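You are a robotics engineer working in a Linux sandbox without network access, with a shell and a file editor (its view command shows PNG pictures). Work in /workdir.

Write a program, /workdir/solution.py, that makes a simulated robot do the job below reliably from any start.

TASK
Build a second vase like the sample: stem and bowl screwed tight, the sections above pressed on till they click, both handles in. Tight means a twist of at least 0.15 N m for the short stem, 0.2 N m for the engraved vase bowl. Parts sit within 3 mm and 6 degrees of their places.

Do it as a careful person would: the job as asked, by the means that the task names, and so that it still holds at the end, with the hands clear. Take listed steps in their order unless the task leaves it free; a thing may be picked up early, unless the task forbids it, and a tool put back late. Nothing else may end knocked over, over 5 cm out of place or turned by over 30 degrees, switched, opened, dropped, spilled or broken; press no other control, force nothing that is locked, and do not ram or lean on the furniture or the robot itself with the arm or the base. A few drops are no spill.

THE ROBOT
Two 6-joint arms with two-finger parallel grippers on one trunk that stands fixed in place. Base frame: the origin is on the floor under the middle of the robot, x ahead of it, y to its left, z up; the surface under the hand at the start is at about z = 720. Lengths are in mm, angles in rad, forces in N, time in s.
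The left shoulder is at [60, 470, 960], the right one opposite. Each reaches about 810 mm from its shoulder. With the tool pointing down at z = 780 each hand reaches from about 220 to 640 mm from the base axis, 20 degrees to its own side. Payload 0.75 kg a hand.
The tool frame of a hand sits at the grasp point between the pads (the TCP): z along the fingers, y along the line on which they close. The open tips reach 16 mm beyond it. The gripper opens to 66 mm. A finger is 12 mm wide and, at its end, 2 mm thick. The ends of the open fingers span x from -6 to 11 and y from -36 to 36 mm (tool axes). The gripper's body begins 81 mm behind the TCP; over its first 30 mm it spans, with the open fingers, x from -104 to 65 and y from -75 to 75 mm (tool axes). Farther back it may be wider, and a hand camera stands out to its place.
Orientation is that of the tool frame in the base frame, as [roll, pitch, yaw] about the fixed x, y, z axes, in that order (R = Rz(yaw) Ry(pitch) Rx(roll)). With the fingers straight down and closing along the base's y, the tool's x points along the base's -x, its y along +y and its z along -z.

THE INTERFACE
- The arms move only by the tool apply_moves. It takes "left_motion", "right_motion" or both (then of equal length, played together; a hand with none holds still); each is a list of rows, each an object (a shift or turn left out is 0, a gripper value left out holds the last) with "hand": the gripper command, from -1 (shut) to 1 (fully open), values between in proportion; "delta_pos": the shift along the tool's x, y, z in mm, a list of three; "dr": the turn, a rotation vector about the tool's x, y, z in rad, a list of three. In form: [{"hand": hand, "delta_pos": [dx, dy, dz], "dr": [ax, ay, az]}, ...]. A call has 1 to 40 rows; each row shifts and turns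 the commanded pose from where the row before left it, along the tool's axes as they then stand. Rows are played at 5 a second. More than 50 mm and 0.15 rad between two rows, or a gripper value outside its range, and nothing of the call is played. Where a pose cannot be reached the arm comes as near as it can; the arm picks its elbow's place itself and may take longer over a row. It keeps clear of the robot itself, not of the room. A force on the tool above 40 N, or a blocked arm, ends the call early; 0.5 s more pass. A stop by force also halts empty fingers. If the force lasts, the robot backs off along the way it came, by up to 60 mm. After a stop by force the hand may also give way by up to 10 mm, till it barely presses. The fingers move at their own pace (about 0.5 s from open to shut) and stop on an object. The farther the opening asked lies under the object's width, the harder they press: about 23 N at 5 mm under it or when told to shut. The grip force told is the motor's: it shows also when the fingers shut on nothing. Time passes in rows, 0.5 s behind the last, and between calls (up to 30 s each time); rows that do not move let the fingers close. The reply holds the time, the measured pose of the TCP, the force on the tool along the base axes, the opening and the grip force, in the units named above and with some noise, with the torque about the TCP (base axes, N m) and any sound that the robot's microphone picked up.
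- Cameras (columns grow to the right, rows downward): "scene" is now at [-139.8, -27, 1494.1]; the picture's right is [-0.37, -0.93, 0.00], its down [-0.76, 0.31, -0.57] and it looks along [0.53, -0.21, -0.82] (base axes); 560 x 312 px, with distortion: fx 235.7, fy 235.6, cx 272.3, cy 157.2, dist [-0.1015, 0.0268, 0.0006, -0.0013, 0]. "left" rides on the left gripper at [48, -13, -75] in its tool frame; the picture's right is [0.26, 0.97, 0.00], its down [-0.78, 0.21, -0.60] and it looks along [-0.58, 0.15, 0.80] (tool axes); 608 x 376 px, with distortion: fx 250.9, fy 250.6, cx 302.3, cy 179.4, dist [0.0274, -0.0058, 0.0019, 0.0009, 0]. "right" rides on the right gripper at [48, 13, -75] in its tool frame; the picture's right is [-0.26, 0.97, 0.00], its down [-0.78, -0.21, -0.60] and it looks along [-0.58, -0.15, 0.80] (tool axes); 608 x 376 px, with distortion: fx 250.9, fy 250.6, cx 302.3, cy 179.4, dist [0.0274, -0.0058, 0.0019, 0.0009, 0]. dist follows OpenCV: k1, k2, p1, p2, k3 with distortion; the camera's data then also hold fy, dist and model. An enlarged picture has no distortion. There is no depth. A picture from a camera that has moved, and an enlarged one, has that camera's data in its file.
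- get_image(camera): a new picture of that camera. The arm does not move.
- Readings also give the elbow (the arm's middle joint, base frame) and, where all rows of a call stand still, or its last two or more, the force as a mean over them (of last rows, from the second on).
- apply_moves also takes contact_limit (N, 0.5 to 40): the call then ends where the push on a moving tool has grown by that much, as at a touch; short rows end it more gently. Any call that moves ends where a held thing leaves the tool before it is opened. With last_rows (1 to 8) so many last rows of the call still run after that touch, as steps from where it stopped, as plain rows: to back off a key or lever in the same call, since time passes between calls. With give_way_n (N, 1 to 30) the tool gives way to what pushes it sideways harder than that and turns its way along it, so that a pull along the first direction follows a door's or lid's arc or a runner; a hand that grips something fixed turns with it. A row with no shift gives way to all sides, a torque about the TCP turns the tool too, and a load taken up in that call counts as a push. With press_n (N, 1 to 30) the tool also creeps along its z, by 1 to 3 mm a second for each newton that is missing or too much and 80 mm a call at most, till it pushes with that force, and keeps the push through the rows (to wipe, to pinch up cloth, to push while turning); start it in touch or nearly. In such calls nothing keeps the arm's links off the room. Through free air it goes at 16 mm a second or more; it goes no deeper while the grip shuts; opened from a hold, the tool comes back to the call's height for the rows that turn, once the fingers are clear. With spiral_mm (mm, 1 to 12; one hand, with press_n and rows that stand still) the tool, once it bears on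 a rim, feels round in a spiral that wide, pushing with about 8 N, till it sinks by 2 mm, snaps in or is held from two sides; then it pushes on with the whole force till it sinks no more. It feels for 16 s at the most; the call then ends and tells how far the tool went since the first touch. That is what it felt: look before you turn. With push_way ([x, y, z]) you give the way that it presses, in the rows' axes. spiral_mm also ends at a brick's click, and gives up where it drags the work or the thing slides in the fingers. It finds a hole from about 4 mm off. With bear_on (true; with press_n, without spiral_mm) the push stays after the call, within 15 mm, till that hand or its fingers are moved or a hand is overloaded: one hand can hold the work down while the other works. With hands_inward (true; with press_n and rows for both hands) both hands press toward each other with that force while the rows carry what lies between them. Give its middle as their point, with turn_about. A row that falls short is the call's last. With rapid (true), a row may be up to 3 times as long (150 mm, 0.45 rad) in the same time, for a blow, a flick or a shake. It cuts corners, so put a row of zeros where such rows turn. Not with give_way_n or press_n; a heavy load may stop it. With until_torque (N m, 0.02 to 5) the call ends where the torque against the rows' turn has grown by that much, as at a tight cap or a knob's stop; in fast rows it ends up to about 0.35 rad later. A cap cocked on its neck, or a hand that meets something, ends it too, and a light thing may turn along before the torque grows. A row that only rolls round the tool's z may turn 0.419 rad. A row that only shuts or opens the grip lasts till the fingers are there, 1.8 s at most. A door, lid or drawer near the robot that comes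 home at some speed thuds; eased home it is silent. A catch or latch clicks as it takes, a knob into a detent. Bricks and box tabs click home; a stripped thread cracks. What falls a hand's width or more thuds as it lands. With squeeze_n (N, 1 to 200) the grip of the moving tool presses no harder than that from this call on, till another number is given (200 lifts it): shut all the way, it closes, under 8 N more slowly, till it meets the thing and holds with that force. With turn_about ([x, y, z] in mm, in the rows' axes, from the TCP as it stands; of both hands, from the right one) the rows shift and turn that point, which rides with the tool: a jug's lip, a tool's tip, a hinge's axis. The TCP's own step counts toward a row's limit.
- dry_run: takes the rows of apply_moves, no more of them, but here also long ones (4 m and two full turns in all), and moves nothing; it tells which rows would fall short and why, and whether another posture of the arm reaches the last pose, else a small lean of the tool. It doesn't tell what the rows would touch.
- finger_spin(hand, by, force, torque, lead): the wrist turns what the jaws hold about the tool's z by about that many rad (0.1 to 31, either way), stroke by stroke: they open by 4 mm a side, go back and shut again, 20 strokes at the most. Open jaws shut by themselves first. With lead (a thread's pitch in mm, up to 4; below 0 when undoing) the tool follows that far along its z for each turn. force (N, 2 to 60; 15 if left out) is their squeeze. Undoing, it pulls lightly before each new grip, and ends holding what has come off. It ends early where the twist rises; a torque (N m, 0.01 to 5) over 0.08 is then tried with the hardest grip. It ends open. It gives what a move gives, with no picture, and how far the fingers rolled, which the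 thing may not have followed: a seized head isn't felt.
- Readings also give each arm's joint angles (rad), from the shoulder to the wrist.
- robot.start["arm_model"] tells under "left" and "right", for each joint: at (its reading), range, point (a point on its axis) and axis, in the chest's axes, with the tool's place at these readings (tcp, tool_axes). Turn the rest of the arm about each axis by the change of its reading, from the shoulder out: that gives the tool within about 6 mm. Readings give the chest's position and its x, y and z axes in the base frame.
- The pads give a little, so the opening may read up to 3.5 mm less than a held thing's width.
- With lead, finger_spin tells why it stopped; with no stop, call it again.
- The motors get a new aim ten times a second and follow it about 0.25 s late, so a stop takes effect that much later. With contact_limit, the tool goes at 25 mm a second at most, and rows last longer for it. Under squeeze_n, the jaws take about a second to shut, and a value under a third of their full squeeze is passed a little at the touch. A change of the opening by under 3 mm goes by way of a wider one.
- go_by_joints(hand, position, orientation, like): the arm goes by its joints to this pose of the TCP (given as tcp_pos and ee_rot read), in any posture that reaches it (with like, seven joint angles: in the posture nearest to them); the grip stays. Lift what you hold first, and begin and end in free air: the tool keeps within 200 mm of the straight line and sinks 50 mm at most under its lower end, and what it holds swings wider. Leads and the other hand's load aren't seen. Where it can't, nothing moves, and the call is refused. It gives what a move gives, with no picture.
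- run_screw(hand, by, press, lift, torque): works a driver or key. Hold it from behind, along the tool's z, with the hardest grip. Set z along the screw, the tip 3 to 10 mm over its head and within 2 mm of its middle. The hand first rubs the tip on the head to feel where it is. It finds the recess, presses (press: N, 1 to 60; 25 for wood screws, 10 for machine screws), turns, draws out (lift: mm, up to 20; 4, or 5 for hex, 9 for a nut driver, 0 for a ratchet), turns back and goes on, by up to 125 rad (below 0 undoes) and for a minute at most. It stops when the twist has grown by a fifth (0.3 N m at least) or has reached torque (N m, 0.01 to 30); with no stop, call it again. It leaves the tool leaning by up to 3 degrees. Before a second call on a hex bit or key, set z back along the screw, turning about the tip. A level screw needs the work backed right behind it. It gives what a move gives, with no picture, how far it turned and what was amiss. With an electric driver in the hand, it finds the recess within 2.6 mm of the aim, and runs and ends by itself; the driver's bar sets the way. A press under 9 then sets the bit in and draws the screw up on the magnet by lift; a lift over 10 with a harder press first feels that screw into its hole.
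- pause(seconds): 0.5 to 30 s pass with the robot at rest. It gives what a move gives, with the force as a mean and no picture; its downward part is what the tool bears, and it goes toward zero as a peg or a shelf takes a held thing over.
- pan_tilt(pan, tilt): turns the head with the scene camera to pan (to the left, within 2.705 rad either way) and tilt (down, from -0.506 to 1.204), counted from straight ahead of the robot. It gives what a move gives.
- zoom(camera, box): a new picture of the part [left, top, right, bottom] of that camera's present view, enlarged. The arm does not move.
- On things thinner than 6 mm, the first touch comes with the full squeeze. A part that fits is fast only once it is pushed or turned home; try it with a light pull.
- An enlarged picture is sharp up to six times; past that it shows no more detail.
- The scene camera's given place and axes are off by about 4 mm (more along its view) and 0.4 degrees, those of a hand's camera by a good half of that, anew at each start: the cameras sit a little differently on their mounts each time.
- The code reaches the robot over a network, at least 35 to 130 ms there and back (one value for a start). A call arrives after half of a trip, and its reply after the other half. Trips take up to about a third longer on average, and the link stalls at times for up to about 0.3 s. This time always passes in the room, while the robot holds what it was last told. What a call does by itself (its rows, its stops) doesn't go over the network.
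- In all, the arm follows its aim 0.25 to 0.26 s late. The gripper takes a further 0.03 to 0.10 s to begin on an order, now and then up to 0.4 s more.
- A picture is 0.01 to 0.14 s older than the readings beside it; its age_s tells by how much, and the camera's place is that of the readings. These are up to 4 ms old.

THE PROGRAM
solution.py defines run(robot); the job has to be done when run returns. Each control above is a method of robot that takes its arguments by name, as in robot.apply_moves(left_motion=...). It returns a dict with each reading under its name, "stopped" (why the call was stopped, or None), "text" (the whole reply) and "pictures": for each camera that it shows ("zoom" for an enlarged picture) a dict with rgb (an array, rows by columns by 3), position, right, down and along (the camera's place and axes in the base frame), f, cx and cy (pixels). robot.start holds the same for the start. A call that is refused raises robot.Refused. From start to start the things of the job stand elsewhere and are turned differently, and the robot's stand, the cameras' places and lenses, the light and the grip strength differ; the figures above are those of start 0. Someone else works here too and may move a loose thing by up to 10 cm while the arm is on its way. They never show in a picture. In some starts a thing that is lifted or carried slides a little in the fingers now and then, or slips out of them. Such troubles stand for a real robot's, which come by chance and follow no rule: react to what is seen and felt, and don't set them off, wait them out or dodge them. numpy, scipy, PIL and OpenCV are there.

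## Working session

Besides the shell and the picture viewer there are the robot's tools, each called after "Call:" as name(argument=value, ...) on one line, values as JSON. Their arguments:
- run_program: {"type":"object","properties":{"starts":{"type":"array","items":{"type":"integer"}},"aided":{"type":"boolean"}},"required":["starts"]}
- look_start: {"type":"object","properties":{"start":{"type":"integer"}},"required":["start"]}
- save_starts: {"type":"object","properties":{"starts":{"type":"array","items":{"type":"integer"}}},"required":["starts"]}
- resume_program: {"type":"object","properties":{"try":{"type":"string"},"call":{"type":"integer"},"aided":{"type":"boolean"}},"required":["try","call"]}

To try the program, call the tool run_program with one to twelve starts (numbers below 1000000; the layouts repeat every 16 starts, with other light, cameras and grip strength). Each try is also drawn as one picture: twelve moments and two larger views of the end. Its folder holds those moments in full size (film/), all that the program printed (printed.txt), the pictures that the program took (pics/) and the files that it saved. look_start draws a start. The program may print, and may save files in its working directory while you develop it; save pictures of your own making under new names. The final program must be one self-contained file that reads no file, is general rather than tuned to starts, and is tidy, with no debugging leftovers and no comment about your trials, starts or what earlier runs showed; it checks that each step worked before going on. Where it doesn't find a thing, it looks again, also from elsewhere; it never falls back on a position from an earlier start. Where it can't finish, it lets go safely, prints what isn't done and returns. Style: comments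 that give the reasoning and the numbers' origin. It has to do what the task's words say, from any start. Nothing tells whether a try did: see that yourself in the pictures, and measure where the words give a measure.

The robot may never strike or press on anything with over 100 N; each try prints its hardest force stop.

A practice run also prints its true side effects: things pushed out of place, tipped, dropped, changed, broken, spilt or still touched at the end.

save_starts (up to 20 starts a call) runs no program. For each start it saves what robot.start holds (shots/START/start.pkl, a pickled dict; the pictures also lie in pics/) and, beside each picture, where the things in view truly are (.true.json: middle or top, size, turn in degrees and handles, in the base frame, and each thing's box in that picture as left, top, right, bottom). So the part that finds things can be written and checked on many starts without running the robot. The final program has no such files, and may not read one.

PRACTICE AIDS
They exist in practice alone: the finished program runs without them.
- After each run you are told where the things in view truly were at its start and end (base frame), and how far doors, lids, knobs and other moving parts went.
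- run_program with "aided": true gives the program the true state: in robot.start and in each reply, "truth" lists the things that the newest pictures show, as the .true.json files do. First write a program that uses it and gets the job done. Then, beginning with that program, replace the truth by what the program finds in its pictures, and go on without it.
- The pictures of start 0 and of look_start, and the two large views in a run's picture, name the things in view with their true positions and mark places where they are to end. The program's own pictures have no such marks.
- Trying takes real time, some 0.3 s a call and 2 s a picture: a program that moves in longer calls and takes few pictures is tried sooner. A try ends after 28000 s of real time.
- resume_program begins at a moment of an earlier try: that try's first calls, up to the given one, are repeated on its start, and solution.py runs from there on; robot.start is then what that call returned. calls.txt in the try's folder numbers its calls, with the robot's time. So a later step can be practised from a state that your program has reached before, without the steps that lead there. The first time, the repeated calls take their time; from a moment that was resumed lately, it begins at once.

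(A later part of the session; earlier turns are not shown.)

```bash
cd /workdir; cat src/f_cell.py src/g_plan.py
```

```text
# ---------------------------------------------------------------- the cell

WALL = 1e5      # a post this wide is a straight wall


class Cell:
    """The robot with its cameras, and what is known of the things on the table."""

    def __init__(self, robot):
        self.robot, self.arms, self.heard = robot, {}, ''
        self.lenses = {name: View(picture) for name, picture in robot.start['pictures'].items()}
        self.greys = {}                 # the table's colour in each camera
        self.head_error = np.eye(4)     # takes the head camera's told pose to its true one
        self.things = {}                # name: Thing. The new vase is the foot with more and more pieces.
        self.missing = dict(KIT)        # name: pieces, of what has yet to be found
        self.vacated = []               # posts of parts that have been taken away: there is table
        self.random = np.random.default_rng(0)
        self.whim = 0.0                 # chance added to costs after a failure, so that another way is tried
        for hand in ('left', 'right'):
            self.arms[hand] = Arm(self, hand)
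        self.left, self.right = self.arms.values()

    def call(self, name, **options):
        reply = getattr(self.robot, name)(**options)
        if 'left_tcp_pos' in reply:
            for arm in self.arms.values():
                arm.take(reply)
        self.heard += ''.join(line for line in reply['text'].splitlines() if 'heard' in line)
        return reply

    def look(self, camera, at=None, span=30.0):
        """A picture; with `at`, enlarged so that it reaches about `span` mm above and below that point."""
        lens, arm = self.lenses[camera], self.arms.get(camera)
        if arm is not None:
            lens.pose = arm.tool @ arm.mount
        if at is None:
            picture = self.call('get_image', camera=camera)['pictures'][camera]
        else:
            half = np.clip(span * lens.scale(at) / lens.size[1], 1 / 12, 1 / 2) * lens.size
            middle = np.clip(lens.project(at), half, lens.size - half)
            corners = [int(round(v)) for v in (*(middle - half), *(middle + half))]
            picture = self.call('zoom', camera=camera, box=corners)['pictures']['zoom']
        if camera not in self.greys:    # each camera's first picture shows mostly table at its top
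            self.greys[camera] = np.median(np.float32(picture['rgb'])[:120].reshape(-1, 3), axis=0)
        view = View(picture, None, self.greys[camera])
        view.pose = lens.pose = self.head_error @ view.pose if arm is None else lens.pose
        if arm is not None:
            view.fingers = [Body(fingers(arm.gap), inverse(arm.mount))]
        return view

    # -- what stands where

    def standing(self, *but):
        return [thing for name, thing in self.things.items()
                if name not in but and all(thing is not arm.held for arm in self.arms.values())]

    def scenery(self, *but):
        return [body for thing in self.standing(*but) for body in thing.bodies(drawn=False)]

    def posts(self, *but):
        """What the arms keep clear of: the things, the robot's plate, and the unknown tools behind the kit."""
        back = max((thing.place[0] for thing in self.things.values()), default=WALL) + 170
        return [(PLATE_EDGE - WALL, 0, WALL, PLATE_TOP), (back + WALL, 0, WALL, TABLE + 150)] + [
            post for thing in self.standing(*but) for post in thing.posts()]

    @property
    def floor(self):
        """Hands stay above low clutter, and above anything that has not been found."""
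        return TABLE + max([30] + [place[2, 3] + shape.height for pieces in self.missing.values() for shape, place in pieces])

    def in_reach(self, P):
        return P[0] > PLATE_EDGE and min(norm((P - arm.chain.shoulder)[:2]) for arm in self.arms.values()) < 780

    # -- going places

    def park(self, arm):
        """Takes the arm up and to its own side, out of the head's view of the table."""
        side = np.sign(arm.chain.shoulder[1])
        q = arm.reach(facing([280, 500 * side, 1080], 0.13 * side, 0.1))
        return np.abs(q - arm.q).max() < 0.05 or arm.travel(q, self.posts())

    def go(self, arm, T, then=(), **options):
        """Takes the tool to the pose T. The other arm gives way if it stands there or at the poses that follow."""
        postures = arm.reach([T, *then])
        if arm.apart(postures, arm.other.q).min() < 10 or not arm.travel(postures[0], self.posts(), **options):
            if not (self.park(arm.other) and arm.travel(postures[0], self.posts(), **options)):
                raise Trouble(f'the {arm.hand} arm finds no way')

    def visit(self, arm, targets, turn=None, lean=None):
        """Takes the hand to where its camera sees the most of some points on the table. False if there is no such place."""
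        choices, posts, plate = [], self.posts(), [Body(PLATE, np.eye(4))]
        for _ in range(90):
            P = self.random.choice(targets) + self.random.normal(0, 90, 3)
            P[2] = self.floor + self.random.uniform(100, 190)
            T = facing(P, heading(P - arm.chain.shoulder), self.random.uniform(-0.2, 0.7) if lean is None else lean,
                       self.random.uniform(-2.5, 2.5) if turn is None else turn)
            q = arm.postures(T)
            if q[2] < 2.4 and arm.clearance(q, posts) > 45:
                eye = apply(T, arm.mount[:3, 3])
                seen = (unit(targets - eye) @ T[:3, :3] @ unit(vec(-0.4, 0, 0.9)) > 0.92) & ~hidden(targets, eye, plate)
                choices.append((np.sum(seen / np.linalg.norm(targets - eye, axis=1)), q))
        choices.sort(key=lambda choice: -choice[0])
        return any(worth > 0 and arm.travel(q, posts) for worth, q in choices[:3])

    def watch(self, arm, P, busy):
        """Puts the arm's camera where it sees P from the side, clear of the other arm's postures `busy`."""
        posts, scenery = self.posts(), self.scenery('foot') + [Body(PLATE, np.eye(4))]
        ray = unit(vec(-0.42, 0.1 * np.sign(arm.chain.shoulder[1]), 0.9))     # passes between the open fingers
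        points = P + np.array([(x, y, z) for x, y in ((15, 0), (-15, 0), (0, 15), (0, -15)) for z in (-15, 0, 15)])

        def cost(q):
            if np.isnan(q[0]) or arm.room(q, posts, OPEN) < 15 or arm.apart(q, busy) < 25:
                return math.inf
            T = arm.tool_at(q)
            eye = apply(T, arm.mount[:3, 3])
            askew = norm(swing(P - eye, T[:3, :3] @ ray))
            return norm(P - eye) / 100 + 2 * abs(unit(eye - P)[2] - 0.15) + 4 * hidden(points, eye, scenery).mean() + 15 * askew ** 2

        choices = []
        for aside, slope, far in itertools.product((0, -0.2, 0.2, -0.4, 0.4), (0.15, 0.3, 0.45, 0.6), (240, 270, 300, 340, 390)):
            T = facing([0, 0, 0], heading(P - arm.chain.shoulder) + aside, math.pi / 2 - slope - 0.44)
            q = arm.postures(shifted(T, P - apply(T, arm.mount[:3, 3] + far * ray)))
            choices.append((cost(q) + 0.5 * abs(aside), q))
        choices.sort(key=lambda choice: choice[0])
        if choices[0][0] < math.inf and cost(arm.q) < choices[0][0] + 0.5:
            return True
        return any(price < math.inf and arm.apart(q, arm.other.q) > 10 and arm.travel(q, posts, opening=OPEN)
                   for price, q in choices[:6])

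    # -- finding things

    def overview(self):
        """Enlarged pictures from the head, of all the table that the arms can reach."""
        for arm in self.arms.values():
            self.park(arm)
        return [self.look('scene', vec(x, y, TABLE + 20), 150) for y in (380, 60, -260) for x in (330, 560)]

    def seek(self, views):
        """Looks for the missing things in some views. True if nothing that matters is missing any more."""
        for name, thing in search(views, self.missing, self.standing(), self.in_reach).items():
            self.things[name] = thing
            del self.missing[name]
        return set(self.missing) <= {'sign'}

    def confirm(self, name, views):
        """Fits a thing anew in the view that shows it best. If it is not there, it is missing from now on."""
        thing, others = self.things[name], self.scenery(name)
        thing.stand(TABLE)
        view = best_view(views, thing, others)
        slide_onto(view, thing, others, 9)
        if pin_down(view, thing, others) < 0.5 * enough(thing):
            self.missing[name] = self.things.pop(name).pieces
        return name in self.things

    def tour(self, views):
        """Looks for what is missing with the hands' cameras, first where the given views could not see."""
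        points = np.array([(x, y, TABLE + 10) for x in range(200, 760, 40) for y in range(-480, 680, 40)], float)
        points = points[[self.in_reach(P) for P in points]]
        seen = np.any([view.shows(points) & ~hidden(points, view.eye, self.scenery() + view.screens) for view in views], axis=0)
        middle = np.mean([thing.place for thing in self.things.values()] or points, axis=0)
        points = points[np.argsort(np.linalg.norm(points - middle, axis=1) - 400 * ~seen)]
        for _ in range(16):
            arm = min(self.arms.values(), key=lambda a: norm(points[0] - a.chain.shoulder))
            near = np.linalg.norm(points - points[0], axis=1) < 70
            self.park(arm.other)
            if self.visit(arm, points[near]):
                view = self.look(arm.hand)
                if self.seek([view]):
                    return
                near = view.shows(points, 40) & (view.depth(points) < 330) & ~hidden(points, view.eye, self.scenery() + view.screens)
            points = points[1:][~near[1:]]
            if len(points) == 0:
                break
        raise Trouble('cannot find: ' + ', '.join(self.missing))

    def review(self):
        """Checks from the head that everything stands where it is thought to, and finds what doesn't."""
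        views = self.overview()
        for name, thing in list(self.things.items()):
            others = self.scenery(name)
            if thing in self.standing() and exposure(best_view(views, thing, others), thing, others)[1] > 0.8:
                self.confirm(name, views)
        if not self.seek(views):
            self.tour(views)

    def survey(self):
        """Finds everything, and where the hands and their cameras truly are."""
        for arm in self.arms.values():
            arm.resync()
        self.call('pan_tilt', pan=0.05, tilt=0.9)
        self.lenses['scene'] = View(self.call('get_image', camera='scene')['pictures']['scene'])
        views = self.overview()
        self.seek(views)
        if len(self.things) < 4:
            raise Trouble('the head does not see the kit')
        views += self.calibrate(views)
        if not self.seek(views):
            self.tour(views)

    # -- calibration

    def find_mount(self, arm, view):
        """The camera's place on the hand, from where it sees the open fingers."""
        view.pose, view.fingers = arm.first_mount, []
        # Here the world is the tool frame; the plate of the base frame lies far outside the picture.
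        fit([(view, Mover(view.eye, 2.5, 0.003))], [Body(fingers(arm.gap), np.eye(4))], (5, 4, 3, 2, 1.5, 1, 0.7))
        arm.mount = arm.first_mount = view.pose
        view.pose, view.fingers = arm.tool @ arm.mount, [Body(fingers(arm.gap), inverse(arm.mount))]

    def resect(self, view, reaches):
        """Fits a camera's pose to the things. Returns its covariance, or None if too few edges agree."""
        camera = Mover(view.eye, 10, 0.05)
        counts = fit([(view, camera)], [body for thing in self.standing() for body in thing.bodies()], reaches)
        return camera.cov if share(counts) > 0.4 and counts[:, 1].sum() > 80 else None

    def sight(self, arm, view):
        """Finds the hand camera's true pose in a view; the readings may be off by several degrees."""
        bodies, expected, best = [body for thing in self.standing() for body in thing.bodies()], view.pose, (-1, None)
        for roll in np.radians(np.arange(-8, 9, 2) if not arm.sightings else (-2, 0, 2)):
            view.pose = expected @ frame(R=rot([0, 0, roll]))
            shift, score = best_shift(view, bodies, bodies, 39 if len(arm.sightings) < 3 else 19)
            if score > best[0]:
                best = score, view.pose @ frame(R=rot([shift[1] / 280, -shift[0] / 280, 0]))
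        view.pose = best[1]
        return self.resect(view, (10, 7, 5, 3, 2, 1.5))

    def calibrate(self, overview):
        """Sights the things from postures that differ in every joint, then fits things and cameras together."""
        places, shots = np.array([thing.place + 10 * UP for thing in self.standing('sign')]), []
        for arm in self.arms.values():
            for k, (turn, lean) in enumerate(((0, 0.1), (1.2, 0.0), (-1.2, 0.3), (0, 0.5), (0.6, -0.1), (-0.6, 0.1)) * 2):
                if len(arm.sightings) < 6 and self.visit(arm, places, turn, lean):
                    view = self.look(arm.hand)
                    if not arm.sightings:
                        self.find_mount(arm, view)
                    cov = self.sight(arm, view)
                    if cov is not None:
                        shots.append((arm, arm.q, view))
                        arm.sightings.append((arm.q, view.pose, cov))
                        arm.learn()
            if len(arm.sightings) < 3:
                raise Trouble(f'the {arm.hand} camera does not recognise the kit')
            self.park(arm)
        head = Mover(overview[0].eye, 6, 0.01)
        movers = {thing: Mover(thing.middle, (8, 8, 0.01), (0, 0, 0.1)) for thing in self.standing()}
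        fit([(view, head) for view in overview] + [(view, Mover(view.eye, 10, 0.05)) for _, _, view in shots],
            [body for thing, mover in movers.items() for body in thing.bodies(mover)], (3, 2, 1.2))
        self.head_error = head.motion
        for thing, mover in movers.items():
            thing.pose = mover.motion @ thing.pose
        for arm in self.arms.values():
            refitted = [(q, view, self.resect(view, (1.2,))) for whose, q, view in shots if whose is arm]
            arm.sightings = [(q, view.pose, cov) for q, view, cov in refitted if cov is not None]
            arm.learn()
        return [view for _, _, view in shots]


# ---------------------------------------------------------------- choosing grasps and places

# Where the pads meet each part: height on the part, distance behind the fingertips, the gap they then
# read and the opening to come with. They hold the widest ring, the foot by its stud, a handle by its top.
Grip = collections.namedtuple('Grip', 'height depth gap opening')
GRIPS = {'foot': Grip(32, 6, 7.0, 36), 'bead': Grip(5.5, 2, 35.3, 56), 'stem': Grip(15, 4.5, 26.7, 50),
         'bowl': Grip(45, 5, 56.6, OPEN), 'band': Grip(8, 4, 58.0, OPEN), 'shoulder': Grip(7, 3.5, 57.4, OPEN),
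         'collar': Grip(7.5, 3.5, 30.7, 52), 'neck': Grip(14, 4, 22.9, 46), 'knop': Grip(12, 5, 28.8, 52),
         'mouth': Grip(44, 7, 52.1, OPEN), 'handle': Grip(77.5, 6.5, 7.3, 32), 'block': Grip(16, 6, 49.0, OPEN)}
PARTS = {**SHAPES, 'handle': HANDLE, 'block': BLOCK}
Grasp = collections.namedtuple('Grasp', 'cost arm tool balls')      # tool: its pose in the part's frame
AWKWARD = 2.5       # the cost from which another way is looked for


def pinch(name, towards, lean):
    """The tool's pose in a part's frame when the middles of the pads meet it. The fingers close level."""
    grip = GRIPS[name]
    return facing([6 if name == 'handle' else 0, 0, grip.height], towards, lean) @ frame([-PAD, 0, grip.depth - TIP])


def holds(name):
    """The costs and the poses of all ways to hold a part."""
    if name == 'handle':    # leaning so that the hand will clear the vase's mouth
        ways = [(3 * abs(lean - 0.52), math.pi, lean) for lean in (0.42, 0.52, 0.65, 0.8)]
    else:
        free = {'shoulder': 0.55, 'block': 0.1}.get(name, math.pi)      # off the lugs; flat on the block's sides
        ways = [(2 * abs(lean) + 0.3 * (lean < 0), towards, lean) for towards in np.arange(36) * math.pi / 18
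                if abs(wrap(towards, math.pi)) < free for lean in (0, 0.15, 0.3, 0.45, 0.6, 0.72, -0.2, -0.4, -0.6)]
    return np.array([way[0] for way in ways]), np.array([pinch(name, *way[1:]) for way in ways])


def approach(name, T):
    """The tool's poses, on a new axis before the last two: at a grip, over the part, and back from there for a look."""
    over = shifted(T, UP * (PARTS[name].height - GRIPS[name].height + GRIPS[name].depth + 5))
    return np.stack([T, over, over @ frame([0, 0, -78 if name == 'block' else -32])], -3)


def all_round(T, count=24, cost=0.0):
    return [(cost, T @ frame(R=rot(UP * 2 * math.pi * k / count))) for k in range(count)]


def crowding(room):
    """The cost of coming close to something. The balls are 3 to 8 mm bigger than the hand."""
    return np.where(room > 1, np.maximum(14 - room, 0) / 5, math.inf)


def strain(arm, name, poses, posts):
    """The costs of series of tool poses (close to things, nearly stretched, wrist turned far), and their postures."""
    q = arm.postures(poses)
    able = np.isfinite(q).all((1, 2))
    costs = np.full(len(q), math.inf)
    if able.any():
        costs[able] = crowding(arm.room(q[able], posts, GRIPS[name].opening, low=True).min(1)) \
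            + 3 * np.maximum(0.8 - q[able, :, 2].min(1), 0) + np.abs(q[able, 0]) @ vec(0, 0, 0, 0.5, 0, 0.15)
    return costs, q


class Planner(Cell):
    """Chooses the arm, the grasp and the place for each move."""

    @property
    def vase(self):
        return self.things['foot']

    def piece(self, name):
        """A section's pose in the vase's frame; None if it isn't on yet."""
        return next((place for shape, place in self.vase.pieces if shape is SHAPES[name]), None)

    def grasps(self, name, pose, posts):
        """The ways in which either arm can take a part that stands at a pose, the easiest first."""
        prices, poses = holds(name)
        found = []
        for arm in [self.right] if name == 'handle' else self.arms.values():
            costs, q = strain(arm, name, approach(name, pose @ poses), posts)
            costs += prices + self.whim * self.random.random(len(costs))
            able = costs < math.inf
            if able.any():
                found += map(Grasp, costs[able], itertools.repeat(arm), poses[able], arm.balls(q[able], GRIPS[name].opening))
        return sorted(found, key=lambda grasp: grasp.cost)

    def best_goal(self, name, arm, tool, goals):
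        """Of the goals (cost, pose of the part), the easiest one to reach with a grasp: its cost and pose."""
        tools = np.array([goal for _, goal in goals]) @ tool
        posts = self.posts(name, 'foot') if goals[0][1][2, 3] > TABLE + 10 else self.posts(name)
        costs, _ = strain(arm, name, np.stack([tools, shifted(tools, UP * 45)], 1), posts)
        costs += [cost for cost, _ in goals] + self.whim * self.random.random(len(costs))
        return costs.min(), goals[costs.argmin()][1]

    def easiest(self, name, posts):
        """The cost of the easiest grasp on a part, as it stands among some posts."""
        return min((grasp.cost for grasp in self.grasps(name, self.things[name].pose, posts)), default=math.inf)

    def plan(self, name, grasps, goals):
        """The easiest of the grasps that also reaches one of the goals, with the cost of both."""
        best, tried = Grasp(math.inf, None, None, None), collections.Counter()
        for grasp in grasps if goals else []:
            kind = grasp.arm, round(grasp.tool[2, 0], 2)        # grasps of the same lean reach much the same goals
            tried[kind] += 1
            if grasp.cost < best.cost and tried[kind] <= 2:
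                cost = grasp.cost + self.best_goal(name, grasp.arm, grasp.tool, goals)[0]
                best = grasp._replace(cost=cost) if cost < best.cost else best
        return best

    def seats(self, name):
        """The poses in which a section may sit on the vase, each with a cost."""
        seat = self.vase.pose @ frame(UP * SEATS[name])
        if name == 'shoulder':      # best with a lug toward the arm that brings the handles
            seat = seat @ frame(R=rot(UP * (heading(self.right.chain.shoulder - self.vase.place) - heading(seat[:3, 0]))))
            return [(2 * abs(wrap(k * math.pi / 12, math.pi)), T) for k, (_, T) in enumerate(all_round(seat))]
        if name == 'mouth':         # on the sample a petal points along the lugs
            return all_round(seat @ frame(R=self.piece('shoulder')[:3, :3]), 8)
        return all_round(seat)

    @staticmethod
    def tower(site, name):
        """The posts of the vase when a section's turn comes. It wanders by a centimetre while it is screwed."""
        count = ORDER.index(name)
        posts = Thing(KIT['sample'][:count], frame(site)).posts()
        return [(x, y, radius + 10, top) for x, y, radius, top in posts]

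    def free_places(self, name, room, posts):
        """Places for a thing with some mm of room to the posts; among the kit, where the table is known to be."""
        known = np.array([post for thing in self.things.values() for post in thing.posts()] + self.vacated)
        radius = PARTS[name].radius
        front, back = max((known[:, 0] - known[:, 2]).min() + radius + 15, PLATE_EDGE + 95), known[:, 0].max()
        right, left = known[:, 1].min() + radius, known[:, 1].max() + 60
        places = np.array([(x, y, TABLE) for x in np.arange(front, max(back, front + 1), 12) for y in np.arange(right, left, 12)])
        return places[distance(np.c_[places, np.full(len(places), radius)], posts) > room]

    def resting_places(self, name, reserved=()):
        """Poses on the table, with costs, from which a thing is easily taken: parts by the left hand, handles by the right.

        reserved: posts that will be there later.
        """
        thing, posts = self.things[name], self.posts(name) + list(reserved)
        places = self.free_places(name, 22, posts)
        costs = np.linalg.norm(places - thing.place, axis=1) / 500
        if len(places) == 0:
            return []
        if name == 'block':
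            poses = np.array([frame(P, thing.pose[:3, :3]) for P in places])
            for _, place in thing.pieces[1:]:
                costs += strain(self.right, 'handle', approach('handle', poses @ place @ pinch('handle', math.pi, 0.52)), posts)[0]
            return [(costs[k], poses[k]) for k in np.argsort(costs)[:60] if costs[k] < math.inf]
        poses = np.array([frame(P, rot(UP * heading(P - self.left.chain.shoulder))) for P in places])
        costs += np.min([2 * lean + strain(self.left, name, approach(name, poses @ pinch(name, 0, lean)), posts)[0]
                         for lean in (0, 0.3)], axis=0)
        # Both the easiest places and the easy ones nearest to the right arm, which may have to bring it.
        nearest = costs + np.linalg.norm(places - self.right.chain.shoulder, axis=1) / 40
        chosen = set(np.argsort(costs)[:6]) | set(np.argsort(nearest)[:30:3])
        return [goal for k in chosen if costs[k] < math.inf for goal in all_round(poses[k], 12, costs[k])]

    def on_site(self, name, places):
        """Whether a loose part would have to make way for the foot at each of the places."""
        return np.linalg.norm((places - self.things[name].place)[..., :2], axis=-1) < SHAPES['foot'].radius + SHAPES[name].radius + 16

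    def choose_site(self):
        """Where to build: in easy reach of both arms, and so that the growing vase stands in the way of few parts."""
        foot, places = self.vase, self.free_places('foot', 16, self.posts(*ORDER))
        places = np.vstack([foot.place, places])
        to_left, to_right = (np.linalg.norm((places - arm.chain.shoulder)[:, :2], axis=1) for arm in self.arms.values())
        # Beyond 490 mm the left hand can't stand upright over the mouth, beyond 675 the right can't bring a handle.
        costs = (np.maximum(to_left - 450, 0) + np.maximum(to_right - 630, 0) + 20 * np.maximum(to_left - 485, 0)
                 + 20 * np.maximum(to_right - 670, 0)) / 40 + self.whim * self.random.random(len(places))
        costs += np.maximum(PLATE_EDGE + 115 - places[:, 0], 0) / 25      # the vase wanders, and the table ends near the plate
        costs[0] -= 1.0
        # The left hand has to swing all round while it screws.
        costs += crowding(distance(np.c_[places + UP * 165, 90 + 0 * costs], self.posts(*ORDER)) + 14) * 3
        order = np.argsort(costs)[:120]
        for count, name in enumerate(ORDER[1:], 1):
            grasps = self.grasps(name, self.things[name].pose, self.posts(*ORDER[:count + 1]))[:200:2]
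            prices, balls = np.array([grasp.cost for grasp in grasps]), np.array([grasp.balls for grasp in grasps])
            for k in order:
                if self.on_site(name, places[k]):
                    costs[k] += 1.5 * AWKWARD
                elif grasps:
                    extra = np.min(prices + crowding(distance(balls, self.tower(places[k], name)).min((1, 2)))) - prices[0]
                    costs[k] += min(extra, AWKWARD)     # at worst the part is set aside first
        return places[order[np.argmin(costs[order])]]
```

```bash
cd /workdir; cat src/h_job.py
```

```text
# ---------------------------------------------------------------- the job

# A thread: its pitch, how far above the seat it catches, the fingertips' height on the part (just over a ledge that
# takes the push) and their gap there, the twist asked, and the push for the last stroke. Only the foot's friction on
# the table holds against the twist, with about 0.016 N m for each newton of push.
Thread = collections.namedtuple('Thread', 'pitch catch tips gap twist push')
THREADS = {'stem': Thread(1.25, 3.9, 23.0, 23.0, 0.15, 19), 'bowl': Thread(1.5, 4.6, 51.2, 52.0, 0.2, 26)}
STROKE = 5.4        # rad; the wrist rolls 3.05 either way


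class Job(Planner):
    """The steps of the job. Each can be begun again after a trouble."""

    def __init__(self, robot):
        super().__init__(robot)
        self.site = None            # where the vase is to be built
        self.block_home = None      # where the handles' block stood, if it had to be moved

    # -- taking things and standing them down

    def holder(self, name):
        return next((arm for arm in self.arms.values() if name in self.things and arm.held is self.things[name]), None)

    def take(self, name, grasp, piece=None):
        """Looks at a thing from just above, grips it and lifts it. A handle is that `piece` of the block."""
        arm, source = grasp.arm, name if piece is None else 'block'
        thing, place = self.things[source], np.eye(4) if piece is None else piece[1]
        poses = approach(name, thing.pose @ place @ grasp.tool)
        self.go(arm, poses[2], poses[:2], opening=GRIPS[name].opening)
        middle = apply(thing.pose @ place, PARTS[name].middle)
        if not self.confirm(source, [self.look(arm.hand, middle, PARTS[name].bound + 14)]):
            raise Trouble(f'the {source} is not where it was')
        grip, over, _ = approach(name, thing.pose @ place @ grasp.tool)
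        arm.settle(over, (PAD, 0, TIP), 1.0)
        arm.lower(arm.tool[2, 3] - grip[2, 3], 10, steer=0.2)
        if piece is None:
            self.vacated += thing.posts()
            arm.close_on(thing, GRIPS[name].gap)
        else:
            arm.close_on(Thing([(HANDLE, np.eye(4))], thing.pose @ place), GRIPS[name].gap)
            thing.pieces = [other for other in thing.pieces if other is not piece]
            self.things[name] = arm.held
            arm.rise(PEG + 6, 3)
        arm.rise(45)

    def regard(self, arm):
        """Finds anew how the load sits in the fingers, since it may have slid."""
        thing = arm.held
        view, mover = self.look(arm.hand, thing.middle, thing.shape.bound + 10), Mover(thing.middle, 3, 0.08)
        mover.advance(np.r_[drift(view, thing.bodies(), thing.bodies(), thing.middle, 6), 0, 0, 0])
        if share(fit([(view, None)], thing.bodies(mover), (4, 2.5, 1.5, 1))) > 0.5:
            arm.carry(mover.motion @ thing.pose)

    def release(self, arm):
        """Takes the load off the joints, opens the fingers and draws them back."""
        arm.press(0)
        arm.let_go(arm.gap + 20)
        arm.glide(arm.tool @ frame([0, 0, -52]))

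    def put(self, name, goals):
        """Stands what a hand holds on the table, at the easiest of the goals."""
        arm, thing = self.holder(name), self.things[name]
        cost, goal = self.best_goal(name, arm, inverse(arm.hold), goals) if goals else (math.inf, None)
        if cost == math.inf:
            raise Trouble(f'there is no place for the {name}')
        T = goal @ inverse(arm.hold)
        self.go(arm, shifted(T, UP * 45), [T])
        self.regard(arm)
        arm.glide(shifted(goal @ inverse(arm.hold), UP * 3), 6)
        arm.touch_down()
        self.release(arm)
        thing.stand(TABLE)

    def move(self, name, goals):
        """Moves a thing to one of the goals. False if neither arm can."""
        if self.holder(name) is None:
            grasp = self.plan(name, self.grasps(name, self.things[name].pose, self.posts(name)), goals)
            if grasp.arm is None:
                return False
            self.take(name, grasp)
        self.put(name, goals)
        return True

    def set_aside(self, name, reserved=()):
        return self.move(name, self.resting_places(name, reserved))

    def make_room(self, name):
        """If no hand gets at a part, sets aside the neighbour that is in the way."""
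        if self.holder(name) is not None or self.easiest(name, self.posts(name)) < math.inf:
            return
        place = self.things[name].place
        loose = [other for other in ORDER[1:] if other in self.things and other != name]
        for other in sorted(loose, key=lambda other: norm(self.things[other].place - place))[:3]:
            if self.easiest(name, self.posts(name, other)) < math.inf and self.set_aside(other, [(*place[:2], 75, TABLE + 50)]):
                return
        raise Trouble(f'no hand gets at the {name}')

    def prepare(self):
        """Brings the foot to the building site, and sets aside what the growing vase would hide from the hands."""
        if self.site is None or self.whim and self.holder('foot') is None:
            self.site = self.choose_site()
        for name in ORDER[1:]:
            if self.on_site(name, self.site) and self.holder('foot') is None:
                self.make_room(name)
                self.set_aside(name, self.tower(self.site, 'mouth'))
        if self.holder('foot') is not None or norm(self.site - self.vase.place) > 10:
            self.make_room('foot')
            if not self.move('foot', all_round(frame(self.site))):
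                raise Trouble('the foot cannot be brought to its place')
        for count, name in enumerate(ORDER[2:], 2):
            posts, tower = self.posts(*ORDER[:count + 1]), self.tower(self.vase.place, name)
            if self.easiest(name, posts + tower) > self.easiest(name, posts) + 1.5:
                self.set_aside(name, tower)

    def fetch(self, name):
        """Takes a section so that it can be put on the vase; by way of a resting place if it would be awkward."""
        for relay in (True, False):
            self.make_room(name)
            grasp = self.plan(name, self.grasps(name, self.things[name].pose, self.posts(name)), self.seats(name))
            if grasp.cost < AWKWARD or not (relay and self.set_aside(name)):
                break
        if grasp.arm is None:
            raise Trouble(f'no hand can bring the {name}')
        self.take(name, grasp)

    # -- putting parts on the vase

    def observe(self, arm, joint, first=False):
        """Fits the vase and the part at a joint to pictures from the working hand and, from the side, the other one.

        The part is the hand's load, or else the top section. Both come out as the working hand sees them, so the
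        error of its readings drops out. `joint` is a point on the vase. Returns the part's pose.
        """
        vase, P = self.vase, apply(self.vase.pose, joint)
        own, side = self.look(arm.hand, P + 12 * UP, 46), self.look(arm.other.hand, P + 15 * UP, 55)
        axis = apply(vase.pose, UP * joint[2])
        vase.pose = upright(vase.pose, axis)
        load = [] if arm.held is None else arm.held.bodies()
        hand, others = [Body(fingers(arm.gap), arm.tool)] + load, self.scenery('foot')
        side.pose = shifted(side.pose, -drift(side, hand if first else hand + vase.bodies(), hand + vase.bodies() + others, P, 14))
        for view, reach in ((side, 10), (own, 7), (side, 4)) * first:
            vase.pose = shifted(vase.pose, drift(view, vase.bodies(), vase.bodies() + hand + others, P, reach))
        below = Mover(axis, 3 if first or not load else 0.7, (0.008, 0.008, 0.1 if first else 0.02))
        bodies = vase.bodies(below)
        part = load[0] if load else max(bodies, key=lambda body: body.pose[2, 3])
        part.mover = Mover(apply(arm.tool, [PAD, 0, 10]), 2, 0.04) if load else Mover(part.pose[:3, 3], 3, (0.01, 0.01, 0.1))
        scene = bodies + hand + others
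        counts = fit([(own, None), (side, Mover(P, 3, 0.008))], scene, (3.5, 2.5, 1.5, 1, 0.7, 0.5))
        if min(share(counts[:len(bodies)]), share(counts[scene.index(part)])) < 0.5:
            raise Trouble('the pictures do not show the vase and its part where they should be')
        vase.pose = below.motion @ vase.pose
        if load:
            arm.carry(part.mover.motion @ part.pose)
        return part.mover.motion @ part.pose

    def come_over(self, arm, T, then, joint):
        """Takes the hand to the pose T near the vase, and the other one to where it sees a joint and is not in the way."""
        self.go(arm, T, then)
        if not self.watch(arm.other, apply(self.vase.pose, joint) + 15 * UP, arm.reach([T, *then])):
            raise Trouble(f'the {arm.other.hand} camera gets no view of the vase')

    def insert(self, arm, goal, depth, rest, outward=0.0):
        """Lowers the hand's load to `rest` mm over its goal (a pose on the vase). It engages from `depth` mm up."""
        joint = goal[:3, 3] + UP * depth / 2

        def over(height, out=0.0):
            return self.vase.pose @ goal @ frame([out, 0, height]) @ inverse(arm.hold)

        def error():
            return apply(inverse(self.vase.pose @ goal), arm.held.place)

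        self.come_over(arm, over(depth + 22, outward), [over(depth + 12), over(0)], joint)
        self.regard(arm)
        arm.glide(over(depth + 12), 6)
        self.observe(arm, joint, first=True)
        within = 0.45 if outward else 0.7       # a peg has 0.45 mm of play a side; chamfers lead a section in from 1.2 mm
        for _ in range(5):
            arm.settle(over(depth + 2.2), arm.hold[:3, 3], 0.8 * within)
            self.observe(arm, joint)
            if norm(error()[:2]) < within and error()[2] > depth + 0.3:
                self.heard = ''
                return arm.lower(error()[2] - rest, 6)
        raise Trouble('the part does not come to rest over its place')

    def attach(self, arm, name, goal, highest):
        """Checks that the load has come down on its goal, and leaves it there as a piece of the vase."""
        self.observe(arm, goal[:3, 3])
        found = inverse(self.vase.pose @ goal) @ arm.held.pose
        if found[2, 3] > highest or norm(swing(found[:3, 2], UP)) > 0.1:
            raise Trouble(f'the {name} stands {found[2, 3]:.1f} mm over its seat')
        turn = heading(found[:3, 0]) * (name != 'handle')
        self.vase.pieces.append((self.things.pop(name).shape, goal @ frame(UP * found[2, 3] * (name in THREADS), rot(UP * turn))))
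        self.release(arm)

    def add(self, name):
        """Puts a section on the vase: the bead lies loose, threads are set on their first turn, the rest is clicked home."""
        if self.piece(name) is not None:
            return
        if self.holder(name) is None:
            self.fetch(name)
        arm = self.holder(name)
        goal = inverse(self.vase.pose) @ self.best_goal(name, arm, inverse(arm.hold), self.seats(name))[1]
        depth = max(place[2, 3] + shape.height for shape, place in self.vase.pieces) - SEATS[name]
        if name == 'bead' or name in THREADS:
            rest = THREADS[name].catch if name in THREADS else 0.0
            self.insert(arm, goal, depth, rest - 0.5)
            return self.attach(arm, name, goal, rest + 1.5)
        self.insert(arm, goal, depth, 1.5)
        for force in range(6, 24, 3):       # they snap in at 9 to 12 N; one step more closes the joint
            clicked = 'snap' in self.heard
            arm.press(force)
            if clicked:
                break
        self.attach(arm, name, goal, 2.0 if 'snap' in self.heard else 0.4)

    def grip_top(self, name, tips, gap, roll):
        """Grips the top section from above with the left hand, the wrist rolled to an angle. Returns the section's pose."""
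        arm, joint, pose = self.left, UP * SEATS[name], self.vase.pose @ self.piece(name)

        def over(height, turn=roll):
            P = apply(pose, UP * (tips + height))
            return facing(P, heading(P - arm.chain.shoulder), 0, turn) @ frame([-PAD, 0, -TIP])

        first = norm(arm.tool[:3, 3] - over(10)[:3, 3]) > 15
        if first:
            arm.let_go(gap + 20)
            self.come_over(arm, over(30), [over(0, roll * part) for part in (1, 0.5, 0, -0.5, -1)], joint)
            arm.glide(over(16))
        else:
            arm.roll(roll - rotvec(over(0, 0)[:3, :3].T @ arm.tool[:3, :3])[2])
        pose = self.observe(arm, joint, first)
        arm.settle(over(7), (PAD, 0, TIP), 0.8)
        arm.lower(arm.tool[2, 3] - over(0)[2, 3], 8)
        height = apply(inverse(self.vase.pose), pose[:3, 3])[2] - SEATS[name]
        self.vase.pose = shifted(self.vase.pose, pose[:3, 3] - apply(self.vase.pose, joint + UP * height))
        arm.close_on(self.vase, gap)
        return height

    def leave_top(self, level):
        """Lets go of the vase, which stands on the table at a level, and lifts the fingers off the top section's grip."""
        self.left.press(0)
        self.left.let_go(self.left.gap + 20)
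        self.vase.stand(level)
        self.left.rise(10)

    def screw(self, name):
        """Screws a section down, stroke by stroke, till the wrist feels the twist that the task asks."""
        arm, thread, idle = self.left, THREADS[name], []
        for stroke in range(9):
            height = self.grip_top(name, thread.tips, thread.gap, -STROKE / 2)
            level, last, twists = self.vase.place[2], stroke >= 3, []        # both threads run for just over three turns
            # The wrist's own friction and the running thread show in the reading too.
            enough = 1.15 * thread.twist + np.clip(np.median(idle or [0.1]), 0.06, 0.14)
            arm.press(thread.push + 3 * min(stroke - 3, 3) if last else 12, 4)
            count = 6 if last else 3
            while len(twists) < count and not (len(twists) > 1 and last and min(twists[-2:]) > enough - 0.02
                                               and np.mean(twists[-2:]) > enough):
                arm.orbit(STROKE / count, thread.pitch * STROKE / count / (2 * math.pi))
                twists.append(arm.torque[2])
            idle += twists * (not last)
            tight = last and np.mean(twists[-2:]) > enough
            self.leave_top(level)
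            height = np.clip(height, 0, thread.catch) - thread.pitch * STROKE / (2 * math.pi)
            self.piece(name)[2, 3] = SEATS[name] + (0 if tight else max(height, 0))
            if tight and height < 1.0:
                return arm.rise(30)
        raise Trouble(f'the {name} does not get tight')

    def turn_vase(self, angle):
        """Turns the vase by its mouth; clockwise, so that the foot's friction tightens the threads."""
        grip = GRIPS['mouth']
        self.grip_top('mouth', grip.height - grip.depth, grip.gap, -angle / 2)
        level = self.vase.place[2]
        self.left.orbit(angle)
        self.leave_top(level)
        self.left.rise(20)

    def add_handle(self, count):
        """Stands a handle in a free socket, which is first turned toward the right arm."""
        placed = [place for shape, place in self.vase.pieces if shape is HANDLE]
        if len(placed) == count:
            return
        arm = self.right
        sockets = [self.piece('shoulder') @ socket for socket in SOCKETS]
        sockets = [socket for socket in sockets if all(norm((socket - place)[:3, 3]) > 20 for place in placed)]

        def to_turn(socket):
            angle = heading((self.vase.pose @ socket)[:3, 0]) - heading(arm.chain.shoulder - self.vase.place)
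            return (angle + 0.3) % (2 * math.pi) - 0.3

        socket = min(sockets, key=to_turn)
        if to_turn(socket) > 0.3:
            self.turn_vase(min(to_turn(socket), STROKE))
        if self.holder('handle') is None:
            self.fetch_handle([(0.0, self.vase.pose @ socket)])
        self.insert(arm, socket, PEG, 0.3, outward=45)
        self.attach(arm, 'handle', socket, 2.0)

    def fetch_handle(self, goals):
        """Draws the handle that is easiest to get at from the block, which is moved first if the hand has no room."""
        for may_move in (True, False):
            block, choices = self.things['block'], []
            for piece in block.pieces[1:]:
                rest = Thing([other for other in block.pieces if other is not piece], block.pose)
                grasps = self.grasps('handle', block.pose @ piece[1], self.posts('block') + rest.posts())
                choices.append((self.plan('handle', grasps, goals), piece))
            grasp, piece = min(choices, key=lambda choice: choice[0].cost)
            if grasp.arm is not None:
                return self.take('handle', grasp, piece)
            self.block_home = block.pose if self.block_home is None else self.block_home
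            if not (may_move and self.set_aside('block')):
                break
        raise Trouble('the hand gets at no handle')

    def return_block(self):
        home = self.block_home
        if home is not None:
            goals = [(math.hypot(x, y) / 5, shifted(home, [x, y, 0])) for x in range(-16, 17, 8) for y in range(-16, 17, 8)]
            if not self.move('block', goals):
                raise Trouble('the block cannot be put back')
            self.block_home = None

    def inspect(self):
        """With the hands clear, checks from the head that every piece of the vase shows in its place."""
        for arm in self.arms.values():
            self.park(arm)
        vase = self.vase
        view = self.look('scene', vase.place + UP * 145, 150)
        if not self.confirm('foot', [view]):
            raise Trouble('the vase is not where it was built')

    # -- troubles

    def recover(self):
        """Frees the hands from what they were at, and looks at the whole table again."""
        for arm in self.arms.values():
            standing = arm.held is not None and arm.held.place[2] < TABLE + 6
            if standing or arm.held is None and arm.gap < OPEN - 2:
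                thing = arm.held
                arm.let_go(arm.gap + 20)
                if standing:
                    thing.stand(TABLE)
            if arm.room(arm.q, self.posts()) < 20:
                arm.glide(arm.tool @ frame([0, 0, -55]) if arm.held is None else shifted(arm.tool, UP * 30))
        self.review()

    def persist(self, step, *arguments):
        """Does a step; after a trouble it looks again and tries anew, each time a little differently."""
        for attempt in range(6):
            self.whim = 0.3 * max(attempt - 1, 0)
            try:
                if attempt:
                    self.recover()
                return step(*arguments)
            except (Trouble, self.robot.Refused) as trouble:
                print(f'Trouble: {trouble}')
        raise Trouble('it fails again and again')

    def give_up(self):
        """Stands down what the hands still hold and takes them out of the way."""
        for name in list(self.things):
            with contextlib.suppress(Trouble, self.robot.Refused):
                if self.holder(name) is not None:
                    self.set_aside(name)
        for arm in self.arms.values():
            with contextlib.suppress(Trouble, self.robot.Refused):
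                self.park(arm)

    def steps(self):
        steps = [('find the kit', self.survey), ('prepare the site', self.prepare)]
        for name in ORDER[1:]:
            steps += [(f'put on the {name}', self.add, name)] + [(f'screw the {name} tight', self.screw, name)] * (name in THREADS)
        return steps + [('put in the first handle', self.add_handle, 1), ('put in the second handle', self.add_handle, 2),
                        ('put the block back', self.return_block), ('check the vase', self.inspect)]


def run(robot):
    job = Job(robot)
    steps = job.steps()
    for k, (_, *step) in enumerate(steps):
        try:
            job.persist(*step)
        except Trouble:
            job.give_up()
            print('Not done: ' + '; '.join(what for what, *_ in steps[k:]))
            return
    print('The vase is built.')
```

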